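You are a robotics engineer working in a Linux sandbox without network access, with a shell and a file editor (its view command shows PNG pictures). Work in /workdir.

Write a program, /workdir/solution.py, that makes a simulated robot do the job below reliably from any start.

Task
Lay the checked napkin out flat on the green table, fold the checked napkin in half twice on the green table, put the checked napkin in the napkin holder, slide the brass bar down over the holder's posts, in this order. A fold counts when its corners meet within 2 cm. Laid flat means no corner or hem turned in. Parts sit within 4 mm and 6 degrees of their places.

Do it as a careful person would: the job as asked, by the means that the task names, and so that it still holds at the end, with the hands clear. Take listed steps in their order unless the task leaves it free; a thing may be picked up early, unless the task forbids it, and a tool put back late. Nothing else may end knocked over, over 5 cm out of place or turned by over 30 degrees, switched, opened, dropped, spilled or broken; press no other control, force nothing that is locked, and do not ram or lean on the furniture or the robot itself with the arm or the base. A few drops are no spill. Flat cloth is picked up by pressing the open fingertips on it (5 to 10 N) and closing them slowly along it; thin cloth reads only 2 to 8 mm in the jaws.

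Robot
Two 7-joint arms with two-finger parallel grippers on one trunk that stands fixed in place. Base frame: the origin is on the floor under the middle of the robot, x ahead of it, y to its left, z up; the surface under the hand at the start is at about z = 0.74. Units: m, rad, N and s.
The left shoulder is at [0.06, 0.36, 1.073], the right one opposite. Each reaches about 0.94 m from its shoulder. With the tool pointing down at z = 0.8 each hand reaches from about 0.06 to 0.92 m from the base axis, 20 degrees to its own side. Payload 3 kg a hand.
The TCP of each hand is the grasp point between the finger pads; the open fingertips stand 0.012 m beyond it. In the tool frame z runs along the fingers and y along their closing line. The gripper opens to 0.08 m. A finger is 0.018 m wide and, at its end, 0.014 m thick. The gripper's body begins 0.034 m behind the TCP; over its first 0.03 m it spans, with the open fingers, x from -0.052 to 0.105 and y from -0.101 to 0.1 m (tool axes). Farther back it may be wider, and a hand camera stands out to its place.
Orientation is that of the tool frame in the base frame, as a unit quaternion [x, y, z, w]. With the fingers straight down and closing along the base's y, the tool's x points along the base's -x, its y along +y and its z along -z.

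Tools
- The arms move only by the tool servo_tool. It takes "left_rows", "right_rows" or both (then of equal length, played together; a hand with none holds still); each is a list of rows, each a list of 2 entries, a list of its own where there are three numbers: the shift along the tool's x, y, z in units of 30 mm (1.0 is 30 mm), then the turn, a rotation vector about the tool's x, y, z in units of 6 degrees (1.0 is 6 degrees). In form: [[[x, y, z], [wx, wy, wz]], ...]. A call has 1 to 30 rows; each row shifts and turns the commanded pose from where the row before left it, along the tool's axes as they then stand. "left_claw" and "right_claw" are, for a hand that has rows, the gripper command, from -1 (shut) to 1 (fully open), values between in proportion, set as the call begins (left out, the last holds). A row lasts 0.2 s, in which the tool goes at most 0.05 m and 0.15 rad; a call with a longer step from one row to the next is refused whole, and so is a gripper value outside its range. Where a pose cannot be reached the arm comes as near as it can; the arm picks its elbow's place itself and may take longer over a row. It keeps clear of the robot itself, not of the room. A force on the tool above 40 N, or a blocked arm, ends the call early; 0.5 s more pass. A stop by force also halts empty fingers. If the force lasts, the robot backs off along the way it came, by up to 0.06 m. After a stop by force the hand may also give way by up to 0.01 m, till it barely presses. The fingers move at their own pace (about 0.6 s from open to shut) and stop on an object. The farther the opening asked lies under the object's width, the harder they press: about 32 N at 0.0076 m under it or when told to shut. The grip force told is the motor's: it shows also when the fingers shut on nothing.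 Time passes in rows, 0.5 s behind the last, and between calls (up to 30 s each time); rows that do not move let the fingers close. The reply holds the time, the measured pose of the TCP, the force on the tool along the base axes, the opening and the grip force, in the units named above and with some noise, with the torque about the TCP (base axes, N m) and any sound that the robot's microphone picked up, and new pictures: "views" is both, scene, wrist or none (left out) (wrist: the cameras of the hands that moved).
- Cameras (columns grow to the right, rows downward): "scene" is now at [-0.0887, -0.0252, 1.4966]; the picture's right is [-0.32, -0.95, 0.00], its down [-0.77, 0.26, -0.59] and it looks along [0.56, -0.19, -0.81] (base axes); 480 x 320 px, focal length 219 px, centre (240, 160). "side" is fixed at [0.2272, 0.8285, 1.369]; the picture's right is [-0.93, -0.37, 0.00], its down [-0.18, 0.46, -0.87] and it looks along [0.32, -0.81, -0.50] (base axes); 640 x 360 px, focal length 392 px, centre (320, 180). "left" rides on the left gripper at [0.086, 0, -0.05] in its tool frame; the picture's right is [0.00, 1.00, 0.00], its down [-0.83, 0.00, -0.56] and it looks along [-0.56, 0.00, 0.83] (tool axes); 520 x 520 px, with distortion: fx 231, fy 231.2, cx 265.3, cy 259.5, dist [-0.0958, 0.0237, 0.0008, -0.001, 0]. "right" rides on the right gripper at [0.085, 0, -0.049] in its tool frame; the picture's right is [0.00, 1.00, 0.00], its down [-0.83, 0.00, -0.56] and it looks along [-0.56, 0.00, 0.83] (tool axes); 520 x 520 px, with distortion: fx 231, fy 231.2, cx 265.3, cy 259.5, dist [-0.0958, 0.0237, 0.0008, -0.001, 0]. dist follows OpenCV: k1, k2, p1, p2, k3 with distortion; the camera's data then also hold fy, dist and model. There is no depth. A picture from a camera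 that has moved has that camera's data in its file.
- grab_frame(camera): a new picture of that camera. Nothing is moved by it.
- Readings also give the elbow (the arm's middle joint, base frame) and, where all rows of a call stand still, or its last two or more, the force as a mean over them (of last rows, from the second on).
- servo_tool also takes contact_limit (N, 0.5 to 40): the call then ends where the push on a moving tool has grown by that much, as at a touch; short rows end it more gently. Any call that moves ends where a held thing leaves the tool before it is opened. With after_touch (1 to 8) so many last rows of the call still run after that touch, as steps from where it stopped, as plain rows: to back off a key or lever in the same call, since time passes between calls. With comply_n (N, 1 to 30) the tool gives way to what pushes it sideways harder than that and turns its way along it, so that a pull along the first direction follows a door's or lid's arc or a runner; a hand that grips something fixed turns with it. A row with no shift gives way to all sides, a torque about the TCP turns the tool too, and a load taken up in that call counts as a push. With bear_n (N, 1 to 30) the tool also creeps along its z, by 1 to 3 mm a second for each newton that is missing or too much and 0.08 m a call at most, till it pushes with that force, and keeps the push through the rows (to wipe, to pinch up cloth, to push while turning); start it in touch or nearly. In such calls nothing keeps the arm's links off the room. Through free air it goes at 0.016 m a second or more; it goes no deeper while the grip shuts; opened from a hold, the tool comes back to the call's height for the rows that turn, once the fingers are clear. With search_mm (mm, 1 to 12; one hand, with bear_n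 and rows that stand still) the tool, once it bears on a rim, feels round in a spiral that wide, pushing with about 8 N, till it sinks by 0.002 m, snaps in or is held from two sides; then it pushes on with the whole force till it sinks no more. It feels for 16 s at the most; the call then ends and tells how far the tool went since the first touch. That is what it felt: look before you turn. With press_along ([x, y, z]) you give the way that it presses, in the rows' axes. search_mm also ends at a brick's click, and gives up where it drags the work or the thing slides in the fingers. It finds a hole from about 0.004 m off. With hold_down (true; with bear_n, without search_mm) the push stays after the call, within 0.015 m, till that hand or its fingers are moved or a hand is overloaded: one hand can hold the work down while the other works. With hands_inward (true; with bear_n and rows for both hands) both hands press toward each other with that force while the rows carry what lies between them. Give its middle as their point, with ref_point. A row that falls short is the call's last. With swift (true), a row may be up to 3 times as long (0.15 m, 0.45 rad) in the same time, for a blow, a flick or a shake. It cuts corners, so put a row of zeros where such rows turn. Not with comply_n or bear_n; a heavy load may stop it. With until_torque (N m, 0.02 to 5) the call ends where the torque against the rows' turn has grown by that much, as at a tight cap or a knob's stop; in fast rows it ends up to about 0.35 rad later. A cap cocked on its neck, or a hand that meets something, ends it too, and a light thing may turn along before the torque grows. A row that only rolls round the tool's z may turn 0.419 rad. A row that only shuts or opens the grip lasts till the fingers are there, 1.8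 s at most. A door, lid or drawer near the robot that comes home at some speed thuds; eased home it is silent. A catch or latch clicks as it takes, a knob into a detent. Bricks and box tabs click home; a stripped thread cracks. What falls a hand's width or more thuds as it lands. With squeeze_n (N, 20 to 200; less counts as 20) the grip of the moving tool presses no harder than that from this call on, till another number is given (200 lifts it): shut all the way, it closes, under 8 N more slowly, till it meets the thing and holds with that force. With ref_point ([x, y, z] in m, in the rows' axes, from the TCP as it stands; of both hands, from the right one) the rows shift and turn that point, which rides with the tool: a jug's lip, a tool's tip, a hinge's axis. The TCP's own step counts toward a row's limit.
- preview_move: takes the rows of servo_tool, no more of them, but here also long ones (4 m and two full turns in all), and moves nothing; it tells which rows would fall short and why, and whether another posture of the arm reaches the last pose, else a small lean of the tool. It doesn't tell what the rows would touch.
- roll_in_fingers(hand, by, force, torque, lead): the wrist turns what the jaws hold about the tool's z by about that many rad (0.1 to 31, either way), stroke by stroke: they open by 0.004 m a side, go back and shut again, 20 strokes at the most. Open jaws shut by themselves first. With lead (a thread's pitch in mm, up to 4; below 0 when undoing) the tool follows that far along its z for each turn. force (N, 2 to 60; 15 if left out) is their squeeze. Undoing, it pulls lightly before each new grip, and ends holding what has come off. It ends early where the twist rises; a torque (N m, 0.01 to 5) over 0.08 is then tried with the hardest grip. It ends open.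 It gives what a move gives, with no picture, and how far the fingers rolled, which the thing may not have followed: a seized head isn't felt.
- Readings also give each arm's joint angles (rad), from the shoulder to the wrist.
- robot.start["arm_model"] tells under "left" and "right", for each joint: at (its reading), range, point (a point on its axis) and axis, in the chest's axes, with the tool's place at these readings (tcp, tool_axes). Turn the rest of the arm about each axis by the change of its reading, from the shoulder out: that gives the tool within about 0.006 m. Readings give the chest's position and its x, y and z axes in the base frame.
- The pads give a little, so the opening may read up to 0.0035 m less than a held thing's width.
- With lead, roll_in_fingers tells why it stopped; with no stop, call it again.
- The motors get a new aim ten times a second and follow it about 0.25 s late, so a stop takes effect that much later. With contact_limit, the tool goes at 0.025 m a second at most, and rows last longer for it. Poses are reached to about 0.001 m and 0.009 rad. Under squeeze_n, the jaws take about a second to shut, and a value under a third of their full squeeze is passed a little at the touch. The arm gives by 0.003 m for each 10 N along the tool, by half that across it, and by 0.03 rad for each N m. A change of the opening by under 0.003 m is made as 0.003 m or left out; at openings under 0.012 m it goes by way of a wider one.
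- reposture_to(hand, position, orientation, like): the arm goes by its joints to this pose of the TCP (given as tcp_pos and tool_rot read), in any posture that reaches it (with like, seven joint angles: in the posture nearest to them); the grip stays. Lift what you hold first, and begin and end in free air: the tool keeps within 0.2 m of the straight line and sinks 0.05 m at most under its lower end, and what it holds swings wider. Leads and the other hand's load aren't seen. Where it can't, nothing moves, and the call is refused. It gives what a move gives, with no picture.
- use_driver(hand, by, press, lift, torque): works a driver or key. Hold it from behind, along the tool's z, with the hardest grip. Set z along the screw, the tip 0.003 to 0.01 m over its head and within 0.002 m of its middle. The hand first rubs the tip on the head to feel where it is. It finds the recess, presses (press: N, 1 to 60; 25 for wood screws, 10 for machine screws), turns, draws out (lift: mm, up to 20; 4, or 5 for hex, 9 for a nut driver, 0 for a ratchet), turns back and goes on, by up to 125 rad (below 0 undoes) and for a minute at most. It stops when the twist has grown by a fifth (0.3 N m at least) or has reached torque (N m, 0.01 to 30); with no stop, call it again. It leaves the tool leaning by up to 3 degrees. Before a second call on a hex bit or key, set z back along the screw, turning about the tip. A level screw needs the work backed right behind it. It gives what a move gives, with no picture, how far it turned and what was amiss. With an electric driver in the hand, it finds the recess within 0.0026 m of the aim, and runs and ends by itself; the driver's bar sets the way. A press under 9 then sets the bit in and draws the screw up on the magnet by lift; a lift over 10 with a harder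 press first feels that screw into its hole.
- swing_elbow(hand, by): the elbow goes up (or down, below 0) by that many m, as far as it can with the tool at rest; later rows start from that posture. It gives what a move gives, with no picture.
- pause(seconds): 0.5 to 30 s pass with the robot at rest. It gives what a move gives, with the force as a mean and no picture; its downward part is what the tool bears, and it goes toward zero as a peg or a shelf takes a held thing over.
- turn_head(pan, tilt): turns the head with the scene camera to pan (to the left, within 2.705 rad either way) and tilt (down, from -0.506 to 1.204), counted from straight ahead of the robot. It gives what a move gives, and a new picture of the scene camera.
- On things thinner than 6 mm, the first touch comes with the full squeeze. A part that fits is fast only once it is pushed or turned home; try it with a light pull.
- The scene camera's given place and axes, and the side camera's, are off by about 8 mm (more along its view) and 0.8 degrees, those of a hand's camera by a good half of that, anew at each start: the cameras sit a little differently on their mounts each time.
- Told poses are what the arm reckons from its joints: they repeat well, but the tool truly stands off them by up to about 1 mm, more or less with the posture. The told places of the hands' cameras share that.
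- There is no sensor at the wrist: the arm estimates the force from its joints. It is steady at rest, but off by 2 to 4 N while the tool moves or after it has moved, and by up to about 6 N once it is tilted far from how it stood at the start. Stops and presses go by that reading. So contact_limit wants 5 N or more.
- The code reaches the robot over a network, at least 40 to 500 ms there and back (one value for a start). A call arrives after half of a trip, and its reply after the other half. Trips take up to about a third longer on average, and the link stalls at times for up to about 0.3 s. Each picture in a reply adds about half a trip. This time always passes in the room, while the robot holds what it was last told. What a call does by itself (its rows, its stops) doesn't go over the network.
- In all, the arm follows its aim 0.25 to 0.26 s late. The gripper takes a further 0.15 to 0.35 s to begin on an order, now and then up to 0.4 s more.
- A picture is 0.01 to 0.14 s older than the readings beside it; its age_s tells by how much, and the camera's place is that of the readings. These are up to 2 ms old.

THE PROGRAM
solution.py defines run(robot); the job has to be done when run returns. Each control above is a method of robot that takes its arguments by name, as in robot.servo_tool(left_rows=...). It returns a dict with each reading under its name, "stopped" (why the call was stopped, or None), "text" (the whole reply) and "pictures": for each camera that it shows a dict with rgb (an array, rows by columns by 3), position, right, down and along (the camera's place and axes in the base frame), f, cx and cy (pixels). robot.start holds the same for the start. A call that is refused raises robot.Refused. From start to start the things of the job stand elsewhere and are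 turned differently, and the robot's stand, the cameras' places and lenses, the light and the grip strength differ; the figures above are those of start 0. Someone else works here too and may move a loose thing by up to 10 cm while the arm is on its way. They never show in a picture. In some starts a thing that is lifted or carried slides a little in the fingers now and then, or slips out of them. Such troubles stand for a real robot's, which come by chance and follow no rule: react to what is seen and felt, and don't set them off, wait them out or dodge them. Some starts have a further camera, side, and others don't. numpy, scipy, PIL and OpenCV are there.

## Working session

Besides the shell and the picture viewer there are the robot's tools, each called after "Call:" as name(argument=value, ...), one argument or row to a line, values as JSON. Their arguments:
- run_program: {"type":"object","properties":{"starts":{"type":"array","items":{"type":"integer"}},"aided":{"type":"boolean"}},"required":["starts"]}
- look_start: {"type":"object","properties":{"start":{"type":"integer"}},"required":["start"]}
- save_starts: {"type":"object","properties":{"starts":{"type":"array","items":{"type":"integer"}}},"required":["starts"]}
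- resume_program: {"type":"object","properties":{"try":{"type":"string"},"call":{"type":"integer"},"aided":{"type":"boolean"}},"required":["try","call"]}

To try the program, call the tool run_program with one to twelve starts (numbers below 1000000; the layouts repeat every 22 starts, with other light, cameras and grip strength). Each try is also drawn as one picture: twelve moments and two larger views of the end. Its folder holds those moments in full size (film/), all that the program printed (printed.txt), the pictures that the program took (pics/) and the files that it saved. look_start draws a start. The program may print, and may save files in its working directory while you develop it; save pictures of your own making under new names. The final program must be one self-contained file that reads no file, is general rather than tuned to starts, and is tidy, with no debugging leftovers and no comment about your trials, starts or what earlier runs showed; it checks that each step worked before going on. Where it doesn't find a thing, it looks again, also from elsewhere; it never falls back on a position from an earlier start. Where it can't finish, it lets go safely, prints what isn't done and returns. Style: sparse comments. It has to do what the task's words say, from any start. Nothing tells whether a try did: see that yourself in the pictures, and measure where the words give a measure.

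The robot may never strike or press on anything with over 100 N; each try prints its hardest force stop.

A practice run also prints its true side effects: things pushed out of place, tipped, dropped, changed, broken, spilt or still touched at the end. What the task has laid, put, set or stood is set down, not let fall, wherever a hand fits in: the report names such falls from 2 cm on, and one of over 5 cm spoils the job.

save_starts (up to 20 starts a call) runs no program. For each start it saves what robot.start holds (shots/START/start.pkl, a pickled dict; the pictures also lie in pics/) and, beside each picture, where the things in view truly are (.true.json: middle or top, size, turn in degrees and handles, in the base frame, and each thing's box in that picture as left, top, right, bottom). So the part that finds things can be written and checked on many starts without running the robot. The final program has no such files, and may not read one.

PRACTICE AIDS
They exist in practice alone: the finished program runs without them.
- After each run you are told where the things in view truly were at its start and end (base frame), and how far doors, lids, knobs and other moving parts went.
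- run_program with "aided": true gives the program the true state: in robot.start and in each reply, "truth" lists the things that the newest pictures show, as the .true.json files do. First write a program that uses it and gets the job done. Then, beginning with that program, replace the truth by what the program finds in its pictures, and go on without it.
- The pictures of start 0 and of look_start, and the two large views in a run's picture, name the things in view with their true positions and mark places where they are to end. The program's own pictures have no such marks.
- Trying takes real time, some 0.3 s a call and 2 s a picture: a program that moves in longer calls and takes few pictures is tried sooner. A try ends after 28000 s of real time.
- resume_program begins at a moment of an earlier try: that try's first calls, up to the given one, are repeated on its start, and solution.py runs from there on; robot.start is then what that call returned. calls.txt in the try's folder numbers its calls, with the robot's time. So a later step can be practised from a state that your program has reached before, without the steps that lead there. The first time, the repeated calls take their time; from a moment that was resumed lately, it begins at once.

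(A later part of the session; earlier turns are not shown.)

```bash
cd /workdir; cat src/parts.py src/xlib.py
```

```text
RIM, FLOOR, BAR_TOP = TABLE + 0.034, TABLE + 0.016, TABLE + 0.024
POST, POST_TOP = 0.114, TABLE + 0.078
LYING = np.array([0.02, 0.02, 0.005, 0.003, 0.003, 0.1])


def level(degrees):
    return Rot.from_euler("z", degrees, degrees=True)


def walnut(red, blue, light):
    return np.clip((red - 0.28) / 0.1, 0, 1) * np.clip((1 - light) / 0.3, 0, 1)


def brass(red, blue, light):
    return np.maximum(np.clip((-0.25 - blue) / 0.2, 0, 1) * (light > 0.35) * (red < 0.55), np.clip((light - 1.2) / 0.2, 0, 1))


class Part:
    """The edges of a rigid thing's top face: a rectangle with its length along x, and round holes on that axis."""

    def __init__(self, length, width, likeness, channels, holes=(), sunk=0.0):
        self.size, self.likeness, self.channels = (length, width), likeness, np.array(channels).T
        edges = [((s * length / 2, y, 0), (s, 0, 0)) for s in (-1, 1) for y in np.linspace(-0.45, 0.45, int(width / 0.005)) * width]
        edges += [((x, s * width / 2, -sunk), (0, s, 0)) for s in (-1, 1) for x in np.linspace(-0.4, 0.4, 40) * length]
        edges += [(xyz((x, 0) + 0.005 * towards(a), 0), xyz(-towards(a), 0)) for x in holes for a in range(0, 360, 20)]
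        self.points, self.normals = np.array(edges).transpose(1, 0, 2)

    def probe(self, view, pos, rot, offsets):
        places = pos + (self.points + np.reshape(offsets, (-1, 1, 1)) * self.normals) @ rot.as_matrix().T
        return (places,) + view.sample(places)

    def sight(self, view, pos, rot, reach):
        """Rays in the camera's axes to the edges found near the part's own, and their weights."""
        offsets = np.linspace(-reach, reach, 2 * int(reach / 0.0002) + 1)
        places, rgb, seen = self.probe(view, pos, rot, offsets)
        change = np.linalg.norm(ndimage.gaussian_filter1d(rgb / view.table @ self.channels, 3, axis=0, order=1).clip(0), axis=2)
        change *= seen.all(0) * (1 - 0.4 * (offsets[:, None] / reach) ** 2)
        return (places[change.argmax(0), np.arange(len(self.points))] - view.p) @ view.R, np.minimum(change.max(0) / 0.008, 1)

    def misses(self, view, sighting, pos, rot):
        rays, camera = rot.inv().apply(sighting[0] @ view.R.T), rot.inv().apply(view.p - pos)
        return sighting[1] * ((camera + rays * (self.points - camera)[:, 2:] / rays[:, 2:] - self.points) * self.normals).sum(1)

    def fit(self, view, pos, rot, slack, reaches=(0.008, 0.004, 0.002)):
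        """Refines a pose, which may be off by slack in its own shifts and turns; also tells how well each edge point agrees."""
        def pose(x):
            return pos + rot.apply((x * slack)[:3]), rot * Rot.from_rotvec((x * slack)[3:])
        x = np.zeros(6)
        for reach in reaches:
            sighting = self.sight(view, *pose(x), reach)
            x = optimize.least_squares(lambda x: np.r_[np.arcsinh(self.misses(view, sighting, *pose(x)) * 4 / reach), x], x).x
        return pose(x) + (sighting[1] * (abs(self.misses(view, sighting, *pose(x))) < 0.001),)

    def find(self, view, z):
        """The middle of the top face and the heading of its length, if the part lies in view at about this height."""
        grid = Grid(view.p, 0.9, 0.004)
        rgb, seen = view.sample(grid.at(z))
        likeness = seen * self.likeness(*view.tints(rgb))
        guesses, found = [], []
        for scale in (0.95, 0.975, 1, 1.03):
            x, y = (np.indices((81, 81)) - 40) * grid.res / scale
            for angle in range(0, 180, 3):
                c, s = towards(angle)
                out = np.maximum(abs(c * x + s * y) - self.size[0] / 2, abs(c * y - s * x) - self.size[1] / 2)
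                within, around = (out < 0) & (out > -0.01), (out > 0) & (out < 0.01)
                score = cv2.filter2D(likeness, -1, within / within.sum() - around / around.sum(), borderType=cv2.BORDER_CONSTANT)
                guesses.append((score.max(), view.p + (xyz(grid.xy.reshape(-1, 2)[score.argmax()], z) - view.p) / scale, angle))
        for _, pos, angle in sorted(guesses, key=lambda guess: -guess[0])[:5]:
            pos, rot, agrees = self.fit(view, pos, level(angle), LYING)
            within, around = self.likeness(*view.tints(self.probe(view, pos, rot, (-0.003, 0.003))[1])).mean(1)
            found.append((agrees.mean() * (within - around), pos, wrap(heading(rot.apply([1, 0, 0])) - 90, 180) + 90))
        score, pos, angle = max(found, key=lambda entry: entry[0])
        log('   part %.2f %.2f' % (max(g[0] for g in guesses), score), pos, angle)  #dev
        return (pos, angle) if score > 0.35 else None


HOLDER = Part(0.249, 0.226, walnut, [(-0.58, 1, 0)], sunk=0.007)
BAR = Part(0.258, 0.026, brass, np.r_[np.eye(3), -np.eye(3)] / 3, holes=(-POST, POST))


def find_mount(views):
    """How the camera sits off its told place, from views of the holder out of different poses of the hand."""
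    found = [(view, HOLDER.find(view.adjust(np.zeros(6)), RIM)) for view in views]
    sightings = [(view, HOLDER.sight(view, pose[0], level(pose[1]), 0.002)) for view, pose in found if pose]
    if len(sightings) < 3:
        return None
    pos, angle = next(pose for _, pose in found if pose)

    def misses(x):
        pose = xyz(pos[:2] + x[6:8], RIM), level(angle + np.degrees(x[8]))
        terms = [0.5 * np.arcsinh(HOLDER.misses(view.adjust(x[:6]), sighting, *pose) / 0.001) for view, sighting in sightings]
        return np.concatenate(terms + [x[:6] / [0.004, 0.004, 0.008, 0.008, 0.008, 0.008]])
    return optimize.least_squares(misses, np.zeros(9), x_scale=0.005).x[:6]

import time
np.set_printoptions(precision=3,suppress=True,linewidth=250,legacy='1.25')
T0=time.time()
LOG=open('log.txt','w')
def log(*a):
    print(*a,file=LOG,flush=True)
TRUTH={}
def thing(b,name):
    for t in b.s.get('truth',[]): TRUTH[t['name']]=t
    return TRUTH.get(name)
def st(b,tag):
    log(tag,'t%.0f'%b.s['t'],*[f"| {h[0]} {b.pos(h)} Fz{b.force(h)[2]} g{b.gap(h)} {b.s[h+'_grip_force']} q3,7={b.s[h+'_joint angles'][2]:.1f},{b.s[h+'_joint angles'][6]:.1f}" for h in HANDS])
def corners(b):
    l=[t for t in b.s.get('truth',[]) if t['name']=='checked napkin']
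    if l:
        n=l[0]; log('     K call',NCALL[0],'real %.0f'%(time.time()-T0),n['own_corners'],n['lies_open'],'top',n['top_z'],{k:v for k,v in n.items() if k not in('name','centre','corners','top_z','own_corners','lies_open','box')} or '')
        return np.array(n['own_corners'])
_call=Bot.call
NCALL=[0]
def _logged(self,name,**a):
    r=_call(self,name,**a); NCALL[0]+=1
    extra=[l for l in r['text'].split('\n') if not l.startswith(('t:','left_','right_','chest','head','left joints allow','right joints allow','stops so far'))]
    if extra and name!='grab_frame': log('   !!',NCALL[0],name,r['t'],' / '.join(extra)[:300])
    return r
Bot.call=_logged
NPIC=[0]
def draw(o,tips=(),tag='',extra=()):
    im=o.rgb.astype(np.uint8).copy()
    for t in tips:
        c=tuple(o.grid.pixel(t['at']).round().astype(int).tolist())
        cv2.circle(im,c,4,(0,0,255) if t['score']>.3 else (255,255,0),1); cv2.putText(im,'%.0f'%(100*t['score']),(c[0]+5,c[1]),0,.6,(0,0,0),2)
    for p in extra: cv2.drawMarker(im,tuple(o.grid.pixel(p).round().astype(int).tolist()),(0,255,255),0,9,1)
    r,c=o.grid.pixel(o.centre)[::-1]
    im=cv2.getRectSubPix(im,(380,380),(float(c),float(r)))
    cv2.imwrite('d%02d_%s.png'%(NPIC[0],tag),im[:,:,::-1]); NPIC[0]+=1
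SNAP=[0,True]
def snap(b,hands,tag):
    if not SNAP[1]: return
    for h in hands:
        v=b.view(h); u=v.project(b.pos(h))[0]
        im=cv2.getRectSubPix(v.rgb,(300,300),(float(u[0]),float(u[1]-40)))
        cv2.imwrite('s%03d_%d%s_%s.png'%(SNAP[0],NPIC[0]-1,h[0],tag),im[:,:,::-1]); SNAP[0]+=1
def scene(b):
    if SNAP[1]:
        cv2.imwrite('h%03d_%d.png'%(SNAP[0],NPIC[0]-1),b.view('scene').rgb[:,:,::-1]); SNAP[0]+=1
```

```bash
cd /workdir; cat src/job.py
```

```text
class Failed(Exception):
    pass


class Job:
    def __init__(self, robot):
        self.bot = Bot(robot)
        self.table_z = 0.74
        self.missed = []
        self.released = []
        self.trailing = None

    def find_layout(self):
        board = np.array(thing(self.bot, 'slim maple board')['centre'])
        self.holder = board[:2] + [0.037, 0]
        self.front = board[0] - 0.19
        self.end = board[1] - 0.86
        self.angle = 20.0
        self.near = np.array([self.holder[0] / 2 + 0.37, self.holder[1] - 0.19]) - SIDE * towards(self.angle)
        self.last_seen = np.array(thing(self.bot, 'checked napkin')['centre'])[:2]

    def arcs(self, goals, height=0.13):
        """Up, across and down to the goals."""
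        ways = {}
        for hand, (p, rot) in goals.items():
            here = self.bot.pos(hand)
            top = self.table_z + height
            out = here[:2] - SHOULDER[hand]
            ways[hand] = [(xyz(SHOULDER[hand] + unit(out) * max(norm(out), 0.34), max(here[2], top)), None),
                          (xyz(p, max(p[2], top)), rot), (p, rot)]
        return ways

    def travel(self, goals, **args):
        return self.bot.move(self.arcs(goals), **args)

    def go(self, hand, p, rot, **args):
        """Takes an empty hand to a pose in free air, and untwists the arm where that is needed."""
        arrived = self.travel({hand: (p, rot)}, **args)
        if not arrived or abs(self.bot.s[hand + "_joint angles"][2]) > 0.6:
            log('REPOSTURE', hand, arrived)
            arrived = self.bot.reposture(hand, p, rot) or arrived
        return arrived

    def park_left(self, aside=0.1):
        p = xyz(self.holder + [-0.03, aside], self.table_z + 0.27)
        if norm(self.bot.pos("left") - p) > 0.01:
            self.go("left", p, tool(-100), left_claw=1)

    def look(self, xy, height=0.38, yaw=0.0, tilt=0.0):
        rot = tool(yaw, (tilt - 16) * towards(yaw))
        self.go("right", xyz(xy, self.table_z + height) - rot.apply([0.086, 0, -0.05]), rot, right_claw=1)
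        return self.bot.view("right")

    def overhead(self, xy, most=0.66):
        """The place nearest to xy over which the right camera can stand."""
        out = xy - SHOULDER["right"]
        return SHOULDER["right"] + unit(out) * np.clip(norm(out), 0.34, most)

    def calibrate(self, xy):
        """Finds how the right camera sits off its told place, from two views turned by half a turn against each other."""
        bot, grid, plans = self.bot, Grid(xy, 0.3, 0.001), []
        for turn in (180, 0):
            yaw = heading(xy - SHOULDER["right"]) - 45 + turn
            rgb = self.look(xy, yaw=yaw).sample(grid.at(self.table_z))[0]
            plans.append(hues(cv2.GaussianBlur(rgb, (0, 0), 1))[0])
        match = cv2.matchTemplate(plans[0], plans[1][40:-40, 40:-40], cv2.TM_CCOEFF_NORMED)
        shift = (np.array(np.unravel_index(match.argmax(), match.shape)) - 40) * grid.res / 2
        if match.max() > 0.7:
            bot.mount["right"] += bot.rot("right").inv().apply(xyz(shift, 0))
        log('CAL', match.max(), bot.mount["right"])

    def survey(self):
        self.park_left()
        for height in (0.38, 0.42, 0.5):
            xy = self.overhead(self.last_seen)
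            shape = Outline(self.look(xy, height), xy, self.table_z + 0.002)
            if shape.found:
                self.last_seen = shape.centre
                if shape.whole:
                    break
        corners(self.bot)
        return shape

    def clear_of_holder(self, p, rot):
        points = [xyz(self.holder + [x, y], self.table_z + z) for x, y, z in
                  [(0, s * 0.119, h) for s in (-1, 1) for h in (0.05, 0.08)]
                  + [(x, s * 0.125, 0.04) for s in (-1, 1) for x in np.linspace(-0.113, 0.113, 7)]]
        x, y, z = rot.inv().apply(points - p).T
        body = (z < -0.026) & (((abs(x) < 0.06) & (abs(y) < 0.11)) | ((x > 0) & (x < 0.12) & (abs(y) < 0.045)))
        fingers = (abs(x) < 0.02) & (abs(y) < 0.06)
        return not (body | fingers).any()

    def grip(self, hand, xy, yaw, partner=None):
        """The fingertips' place and the rotation for a pinch on the table, or None if the hand can't get there."""
        p = xyz(xy, self.table_z + 0.012)
        lean = reach_lean(hand, p)
        if lean is None or lean > 27 or xy[0] < self.front + 0.02:
            return None
        rot = stance(hand, p, yaw, partner)
        if abs(rot.apply([0, 1, 0])[2]) > 0.03 or norm(yaw_lean(rot)[1]) > 29 or not self.clear_of_holder(p, rot):
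            return None
        return np.array(xy), rot

    def single_grip(self, shape, target, closing):
        xy = shape.bite(target, closing)
        yaw = either_way("right", xy, closing)
        return self.grip("right", xy, yaw) or self.grip("right", xy, comfortable("right", xy, yaw + 180))

    def over(self, grips, height):
        return {hand: (tip_at(xy, self.table_z + height, rot), rot) for hand, (xy, rot) in grips.items()}

    def reachable(self, grips):
        """Tells whether the arms can take these grips without meeting each other."""
        if not all(grips.values()):
            return False
        arcs = self.arcs(self.over(grips, 0.06))
        return self.bot.can({hand: arcs[hand] + [pose] for hand, pose in self.over(grips, 0.006).items()})

    def touch(self, grips, opening, press):
        """Sets the fingertips on the cloth with this force."""
        bot = self.bot
        if not self.travel(self.over(grips, 0.06), **claws(grips, opening)):
            return False
        bot.move(self.over(grips, 0.006), step=0.015)
        bot.move(self.over(grips, 0.001), step=0.002)
        for _ in range(8):
            lack = {hand: press - bot.force(hand)[2] for hand in grips}
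            if all(abs(f) < 1 + 0.15 * press for f in lack.values()):
                break
            bot.move({hand: (bot.pos(hand) - np.clip(0.00022 * f, -0.003, 0.003) * UP, None) for hand, f in lack.items()}, step=0.001)
        return True

    def pinch(self, grips, opening=BITE, press=8, anchor=None):
        """With an anchor, a level direction, the finger on that side stays put while the other one comes to it."""
        bot = self.bot
        held = self.touch(grips, opening, press)
        if held:
            st(bot, 'bear'); snap(bot, grips, 'bear')
            for gap in np.arange(opening - 0.012, 0.005, -0.012) if anchor is not None else ():
                bot.move({hand: [(bot.pos(hand) + xyz(s * anchor, 0), None) for s in (0.002, 0.004, 0.006, 0.006)] for hand in grips},
                         bear_n=press, **claws(grips, gap))
            for _ in range(4):
                if not bot.still(grips, 1, bear_n=press, **claws(grips, 0))["stopped"] and all(bot.gap(hand) < 0.012 for hand in grips):
                    break
                log('   again')
            st(bot, 'shut')
            bot.move({hand: (bot.pos(hand) + 0.03 * UP, None) for hand in grips}, step=0.01, **claws(grips, 0)); st(bot, 'lift')
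        empty = [xy for hand, (xy, _) in grips.items() if not (held and self.holds(hand))]
        if empty:
            self.missed += empty; snap(bot, grips, 'miss')
            if held:
                bot.move({hand: (tip_at(xy, self.table_z + 0.004, rot), rot) for hand, (xy, rot) in grips.items()}, step=0.01)
            self.let_go(list(grips))
        return not empty

    def holds(self, hand):
        return self.bot.gap(hand) > 0.0008

    def let_go(self, hands, opening=0.07, away=(0, 0)):
        bot = self.bot
        away = xyz(away, 0)
        snap(bot, hands, 'down')
        bot.still(hands, 1, **claws(hands, opening))
        bot.move({hand: [(bot.pos(hand) + 0.015 * away + 0.01 * UP, None), (bot.pos(hand) + 0.03 * away + 0.05 * UP, None)]
                  for hand in hands}, step=0.02)
        snap(bot, hands, 'free')
        if len(hands) == 2:
            self.part()

    def part(self):
        bot = self.bot
        bot.move({"left": (bot.pos("left") + [0.02, 0.06, 0.07], None), "right": (bot.pos("right") + [0.02, -0.03, 0.07], None)})

    def doubt(self, xy):
        return sum(norm(xy - other) < 0.015 for other in self.missed)

    def trail(self, shape, tips):
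        """Lifts the napkin by one tip and lays it down trailing, with that tip where the left hand reaches it."""
        bot = self.bot
        options = []
        for tip in tips:
            grip = self.single_grip(shape, tip["at"] + 0.045 * tip["inward"], heading(tip["inward"]))
            if grip:
                cramped = max(0.45 - norm(grip[0] - SHOULDER["right"]), 0)
                options.append((tip["score"] + 3 * norm(tip["at"] - shape.centre) - 0.5 * self.doubt(grip[0]) - 3 * cramped, grip, tip))
        _, grip, tip = max(options, key=lambda option: option[0])
        draw(shape, tips, 'trail', [grip[0]])
        if not self.pinch({"right": grip}):
            return
        way, end = towards(-65), self.holder + [-0.01, -0.225]
        stations = [xyz(end + s * way, self.table_z + z) for s, z in ((0.46, 0.46), (0.38, 0.37), (0.13, 0.09), (0.04, 0.03), (0, 0.017))]
        poses = [(p, stance("right", p, 115)) for p in stations]
        bot.move({"right": [(bot.pos("right") + 0.2 * UP, None), poses[0]]})
        bot.move({"right": poses[1:]}, step=0.035); st(bot, 'trail')
        self.released, self.trailing = [(bot.pos("right")[:2], tip["score"])], None
        self.let_go(["right"])
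        self.last_seen = end + 0.17 * way

    def pairs(self, shape, tips):
        """Ways to hold the napkin in two hands, the most promising first."""
        found = []
        for a, b, odds in shape.hems(tips):
            along = unit(b["at"] - a["at"])
            inward = towards(heading(along) + 90)
            if self.trailing is not None:
                odds -= (1.5 if shape.area > 0.6 * SIDE ** 2 else 0.5) * (inward @ self.trailing)
            neat = (shape.area > 0.55 * SIDE ** 2 and abs(norm(b["at"] - a["at"]) - SIDE) < 0.03 and odds > 0.5
                    and inward @ towards(self.angle) > 0.5)
            for inset in (0.07,) if neat else (0.04, 0.055, 0.07):
                ends = [(tip["at"] + 0.024 * sense * along + inset * inward, tip["score"]) for tip, sense in ((a, 1), (b, -1))]
                ends, scores = zip(*sorted(ends, key=lambda end: -end[0] @ towards(self.angle + 80)))
                grips = self.double_grip(shape, ends)
                if all(grips.values()) or shape.area < 0.55 * SIDE ** 2:
                    break
            odds -= 1.5 * sum(self.doubt(grip[0]) for grip in grips.values() if grip)
            found.append(dict(odds=odds, neat=neat, ends=ends, scores=scores, grips=grips, body=np.sign(cross(ends[1] - ends[0], inward))))
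        return sorted(found, key=lambda pair: -pair["odds"] - 1.2 * all(pair["grips"].values()))

    def double_grip(self, shape, ends, slack=(0, 15, -15, 30, -30)):
        """Grips at both ends that close across the line between them, with the cameras facing apart where they can."""
        chord = heading(ends[1] - ends[0])
        grips = dict.fromkeys(HANDS)
        for hand, end, other, yaws in zip(HANDS, ends, ends[::-1], ((chord, chord - 180), (chord + 180, chord))):
            for yaw in (comfortable(hand, end, yaw + off) for off in slack for yaw in yaws):
                if not grips[hand] and abs(wrap(yaw - chord, 180)) < max(slack) + 5 and self.grip(hand, end, yaw, other):
                    grips[hand] = self.grip(hand, shape.bite(end, yaw + 90) if shape else end, yaw, other)
        if (not -135 < chord < -20 or norm(ends[1] - SHOULDER["right"]) < 0.38
                or (all(grips.values()) and norm(grips["left"][0] - grips["right"][0]) < 0.17)):
            return dict.fromkeys(HANDS)
        return grips

    def abreast(self, stations):
        """Ways for both hands through stations: the left fingertips' place and height, and the heading to the right ones."""
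        bot = self.bot
        chord = (bot.pos("right") + bot.rot("right").apply(0.012 * UP) - bot.pos("left") - bot.rot("left").apply(0.012 * UP))[:2]
        ways = {hand: [] for hand in HANDS}
        for left, z, across in stations:
            ends = (left, left + norm(chord) * towards(across))
            for hand, xy, other in zip(HANDS, ends, ends[::-1]):
                p = xyz(xy, self.table_z + z + 0.012)
                yaw = yaw_lean(bot.rot(hand))[0] + across - heading(chord)
                rot = stance(hand, p, comfortable(hand, p, yaw), other)
                ways[hand].append((tip_at(xy, self.table_z + z, rot), rot))
        return ways

    def carry(self, stations, **args):
        return self.bot.move(self.abreast(stations), **args)

    def raise_taut(self, height, most):
        """Lifts what both hands hold, clear of each other, and draws the right hand away until it is taut."""
        bot = self.bot
        left, chord = bot.pos("left")[:2], (bot.pos("right") - bot.pos("left"))[:2]
        clear = self.near + 0.2 * towards(self.angle)
        self.carry([(left + 0.3 * (clear - left), 0.4 * height, heading(chord)), (clear, height, self.angle - 90)]); st(bot, 'up')
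        chord = (bot.pos("right") - bot.pos("left"))[:2]
        if most > norm(chord):
            bot.move({"right": (bot.pos("right") + xyz(unit(chord) * (most - norm(chord)), 0), None)}, step=0.01, contact_limit=6); st(bot, 'taut')
            log('   span %.3f -> %.3f' % (norm(chord), norm((bot.pos("right") - bot.pos("left"))[:2])), bot.force('left'), bot.force('right'))
            bot.move({"right": (bot.pos("right") - xyz(0.01 * unit(chord), 0), None)})

    def spread(self, pair):
        """Hangs the napkin between both hands and lays it down again, with the hem that they hold leading."""
        bot = self.bot
        if not self.pinch(pair["grips"]):
            return
        u, w, across = towards(self.angle), towards(self.angle - 90), self.angle - 90
        self.raise_taut(0.3 if pair["neat"] else 0.35, 0.32 if pair["neat"] else 0.41)
        if pair["neat"]:
            way = ((0.41, 0.29), (0.36, 0.235), (0.29, 0.195), (0.18, 0.08), (0.13, 0.06), (0.14, 0.03), (0.175, 0.002))
        elif pair["body"] > 0:
            way = ((0.39, 0.34), (0.32, 0.27), (0.25, 0.225), (0.11, 0.07), (0.07, 0.025), (0.04, 0.005))
        else:
            way = ((-0.02, 0.35), (0.06, 0.28), (0.15, 0.23), (0.26, 0.07), (0.285, 0.025), (0.3, 0.005))
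        stations = [(self.near + 0.024 * w + s * u, z, across) for s, z in way]
        while not bot.can(self.abreast(stations[:1])) and norm(stations[0][0] - stations[1][0]) > 0.025:
            stations[0] = (stations[0][0] + 0.02 * unit(stations[1][0] - stations[0][0]),) + stations[0][1:]
        self.carry(stations[:1], step=0.035); st(bot, 'hang')
        self.carry(stations[1:], step=0.025); st(bot, 'laid')
        if pair["neat"]:
            self.smooth_out(-u)
            self.released = []
        else:
            self.released = [(bot.pos(hand)[:2], score) for hand, score in zip(HANDS, pair["scores"])]
            self.let_go(HANDS, away=-pair["body"] * u)
        self.trailing = pair["body"] * u
        self.last_seen = self.near + SIDE / 2 * (u + w)

    def smooth_out(self, way):
        """Presses the held hem on the table, draws the slack out behind it and opens the pleats."""
        bot = self.bot
        way = xyz(way, 0)
        bot.still(HANDS, 3, bear_n=7); snap(bot, HANDS, 't2')
        bot.move({hand: (bot.pos(hand) + 0.06 * way, None) for hand in HANDS}, step=0.0125, bear_n=7)
        bot.move({hand: (bot.pos(hand) + 0.025 * way, None) for hand in HANDS}, step=0.007, bear_n=7, **claws(HANDS, 0.05)); st(bot, 'smooth')
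        self.let_go(HANDS, 0.05)

    def press_grips(self, places):
        """Poses in which both hands can press on these places at once."""
        options = {}
        for hand, other in (HANDS, HANDS[::-1]):
            xy = places[hand]
            toward = heading(xy - SHOULDER[hand]) if hand == "left" else heading(places[other] - xy)
            grips = (self.grip(hand, xy, comfortable(hand, xy, toward + turn), places[other]) for turn in (0, 180, 30, -30, 210, 150))
            options[hand] = [grip for grip in grips if grip][:2]
        for left in options["left"]:
            for right in options["right"]:
                if self.reachable({"left": left, "right": right}):
                    return {"left": left, "right": right}
        return None

    def corners(self, shape):
        """The outline's near left, near right, far right and far left corner."""
        box = shape.box()
        first = np.argmin(box @ towards(self.angle - 45))
        return np.array([shape.line[np.argmax(shape.line @ (box[i] - box[i - 2]))] for i in np.arange(first, first + 4) % 4])

    def tug(self, shape, tried):
        """Holds the napkin down and draws the near corner that falls short most to where the far hem says it belongs."""
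        corners = self.corners(shape)
        along = unit(corners[2] - corners[3])
        down = towards(heading(along) - 90)
        middle = (corners[2] + corners[3]) / 2
        shifts = [middle + SIDE * (down + side * along / 2) - corner for side, corner in zip((-1, 1), corners)]
        outs = [unit(down + side * along) for side in (-1, 1)]
        for i in sorted((0, 1), key=lambda i: -(shifts[i] @ outs[i]) / (1 + 2 * tried.count(i))):
            hand, other = HANDS[i], HANDS[1 - i]
            if shifts[i] @ outs[i] < 0.006 or tried.count(i) > 1:
                continue
            tried.append(i)
            at = shape.inside(corners[i], -outs[i], 0.011)
            for reach, turn in ((0.36, 15), (0.36, 0), (0.3, 15), (0.3, 0), (0.3, -15), (0.24, 0), (0.24, -20)):
                anchor = at + reach * towards(heading(-outs[i]) + turn * (1 - 2 * i))
                grips = shape.read(shape.depth, anchor)[0] > 0.015 and self.press_grips({hand: at, other: anchor})
                if grips:
                    log('   tug', hand, at, anchor, shifts[i]); draw(shape, [], 'tug' + hand[0], [at, anchor, at + shifts[i]])
                    self.stroke(grips, {hand: shifts[i] + 0.005 * outs[i], other: (0, 0)}, opening=0.004, press=7)
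                    self.part()
                    return True
        return False

    def fetch(self, shape, pair):
        """Draws the napkin over the table by one end of the pair until both hands can reach the pair."""
        bot = self.bot
        for s in np.arange(0.04, 0.3, 0.02):
            for (xy, other), score in zip((pair["ends"], pair["ends"][::-1]), pair["scores"]):
                out, axle = heading(xy - shape.centre), xy + 1.33 * (shape.centre - xy)
                for turn in (0, -20, 20, -40, 40, -60, 60, -80, 80):
                    goal = xy + s * towards(out + turn)
                    follower = goal + norm(other - xy) * towards(heading(other - xy) + heading(goal - axle) - out)
                    if not (goal[1] < self.holder[1] - 0.22 and norm(goal - SHOULDER["right"]) > 0.33 and -120 < heading(follower - goal) < -35
                            and reach_lean("left", xyz(goal + [0.015, -0.015], self.table_z + 0.012)) == 0
                            and all(self.double_grip(None, [goal, follower]).values())):
                        continue
                    grip = self.single_grip(shape, xy, heading(other - xy) + 90)
                    if not grip or self.doubt(grip[0]):
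                        continue
                    if self.pinch({"right": grip}):
                        rot = tool(comfortable("right", goal, yaw_lean(grip[1])[0] + wrap(heading(goal - axle) - out)))
                        bot.move({"right": [(tip_at(goal, self.table_z + z, rot), rot) for z in (0.015, 0.004)]}, step=0.02)
                        self.released, self.trailing = [(goal, score)], None
                        self.let_go(["right"], away=unit(goal - axle))
                        self.last_seen = shape.centre + goal - xy
                    return True
        return False

    def stroke(self, grips, shifts, opening=0.08, press=5):
        """Presses the fingertips on the cloth and draws it over the table."""
        bot = self.bot
        if self.touch(grips, opening, press):
            bot.move({hand: (bot.pos(hand) + xyz(shifts[hand], 0), None) for hand in grips}, step=0.01, bear_n=press); st(bot, 'drawn')
            bot.move({hand: (bot.pos(hand) + 0.05 * UP, None) for hand in grips}, step=0.025)

    def is_flat(self, shape):
        corners = self.corners(shape)
        sides = np.linalg.norm(corners - np.roll(corners, 1, 0), axis=1)
        diagonals = np.linalg.norm(corners[:2] - corners[2:], axis=1)
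        log('flat?', sides, diagonals, shape.area / SIDE ** 2)
        return sides.min() > SIDE - 0.014 and diagonals.min() > 1.414 * SIDE - 0.022 and shape.area > 0.96 * SIDE ** 2

    def flatten(self, tries=14):
        stale, tugged = 0, None
        for attempt in range(tries + 1):
            shape = self.survey()
            tips = shape.tips()
            for xy, score in self.released:
                tip = min(tips, key=lambda tip: norm(tip["at"] - xy) - 0.3 * norm(tip["at"] - shape.centre))
                tip["score"] = max(tip["score"], 0.8 * score)
            share = shape.area / SIDE ** 2
            log('SURVEY', attempt, 'area %.3f' % share)
            if self.is_flat(shape) or attempt == tries:
                draw(shape, tips, 'end')
                return shape if share > 0.9 else None
            if tugged is not None and share > 0.6 and self.tug(shape, tugged):
                continue
            tugged = None
            least = (-3.5, -2.5, -1.5, 0, 0.5)[min(stale, 4)] if share < 0.55 else -3 if stale < 8 else 1
            for pair in self.pairs(shape, tips)[:5]:
                log('pair', {k: v for k, v in pair.items() if k not in ('grips', 'scores')}, [bool(g) for g in pair['grips'].values()])
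                if pair["odds"] < least:
                    continue
                SNAP[1] = pair['neat']
                if self.reachable(pair["grips"]):
                    draw(shape, tips, ('neat' if pair['neat'] else 'near' if pair['body'] > 0 else 'far') + '%.1f' % pair['odds'], [g[0] for g in pair['grips'].values()])
                    self.spread(pair)
                    tugged = [] if pair["neat"] else None
                elif pair["odds"] < -1 or not self.fetch(shape, pair):
                    continue
                else:
                    draw(shape, tips, 'fetch%.1f' % pair['odds'], pair['ends'])
                stale += 1
                break
            else:
                SNAP[1] = False
                self.trail(shape, tips)
                stale = 0

    def fold_once(self, shape):
        """Pinches the napkin up along its middle line, so that the halves hang together, and lays them down."""
        box = shape.box()
        middles = (box + np.roll(box, 1, 0)) / 2
        u, w, across = towards(self.angle), towards(self.angle - 90), self.angle - 90
        first = np.argmin(middles @ w)
        left, right = middles[first], middles[first - 2]
        along = unit(right - left)
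        grips = self.double_grip(shape, [left + 0.025 * along, right - 0.025 * along], slack=(0,))
        if not all(grips.values()) or not self.pinch(grips):
            return False
        self.raise_taut(0.18, 0)
        end = self.near + 0.21 * u + 0.025 * w
        self.carry([(end + 0.21 * u, 0.17, across)]); st(self.bot, 'hang')
        self.carry([(end + s * u, z, across) for s, z in ((0.14, 0.09), (0.06, 0.03), (0.04, 0.015), (0, 0.004))], step=0.025)
        self.let_go(HANDS, opening=0.03, away=-u)
        self.last_seen = end + 0.06 * u + 0.14 * w
        return True

    def fold_again(self, shape):
        bot = self.bot
        box = shape.box()
        along = max(box[1] - box[0], box[2] - box[1], key=norm)
        xy, rot = self.grip("right", box.mean(0), wrap(heading(along) + 90 - 20, 180) + 20)
        if not self.pinch({"right": (xy, rot)}, press=18):
            return False
        end, rot = np.array([0.62, -0.42]), tool(90)
        bot.move({"right": [(xyz(xy, self.table_z + 0.2), None), (xyz(end + [0.2, 0], self.table_z + 0.19), rot)]}, step=0.025, turn=5); st(bot, 'hang'); scene(bot)
        bot.move({"right": [(xyz(end + [s, 0], self.table_z + 0.012 + z), rot)
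                            for s, z in ((0.14, 0.09), (0.06, 0.03), (0.04, 0.015), (0, 0.005))]}, step=0.025); st(bot, 'laid')
        self.let_go(["right"], opening=0.03, away=(-1, 0))
        self.last_seen = end + [0.06, 0]
        return True

    def stow(self, shape):
        """Takes the folded napkin by its last fold, which faces the robot, and lays it into the holder."""
        bot = self.bot
        self.park_left(0.4)
        box = shape.box()
        middles = (box + np.roll(box, 1, 0)) / 2
        fold = middles[middles[:, 0].argmin()]
        way = unit(box.mean(0) - fold)
        xy, rot = self.grip("right", fold + 0.022 * way, heading(way) + 90)
        if not self.pinch({"right": (xy, rot)}, press=12, anchor=way):
            return False
        snap(bot, ['right'], 'held')
        rot = tool(90)
        floor = self.table_z + 0.016 + 0.012
        bot.move({"right": [(xyz(xy, self.table_z + 0.29), None), (xyz(self.holder + [0.09, 0], self.table_z + 0.29), rot)]}, step=0.03); st(bot, 'hang'); scene(bot); snap(bot, ['right'], 'over')
        bot.move({"right": [(xyz(self.holder + [s, 0], floor + z), rot) for s, z in ((0.1, 0.15), (0.06, 0.105), (-0.02, 0.03), (-0.055, 0.01))]}, step=0.02); st(bot, 'laid')
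        self.let_go(["right"], opening=0.025)
        return True
```

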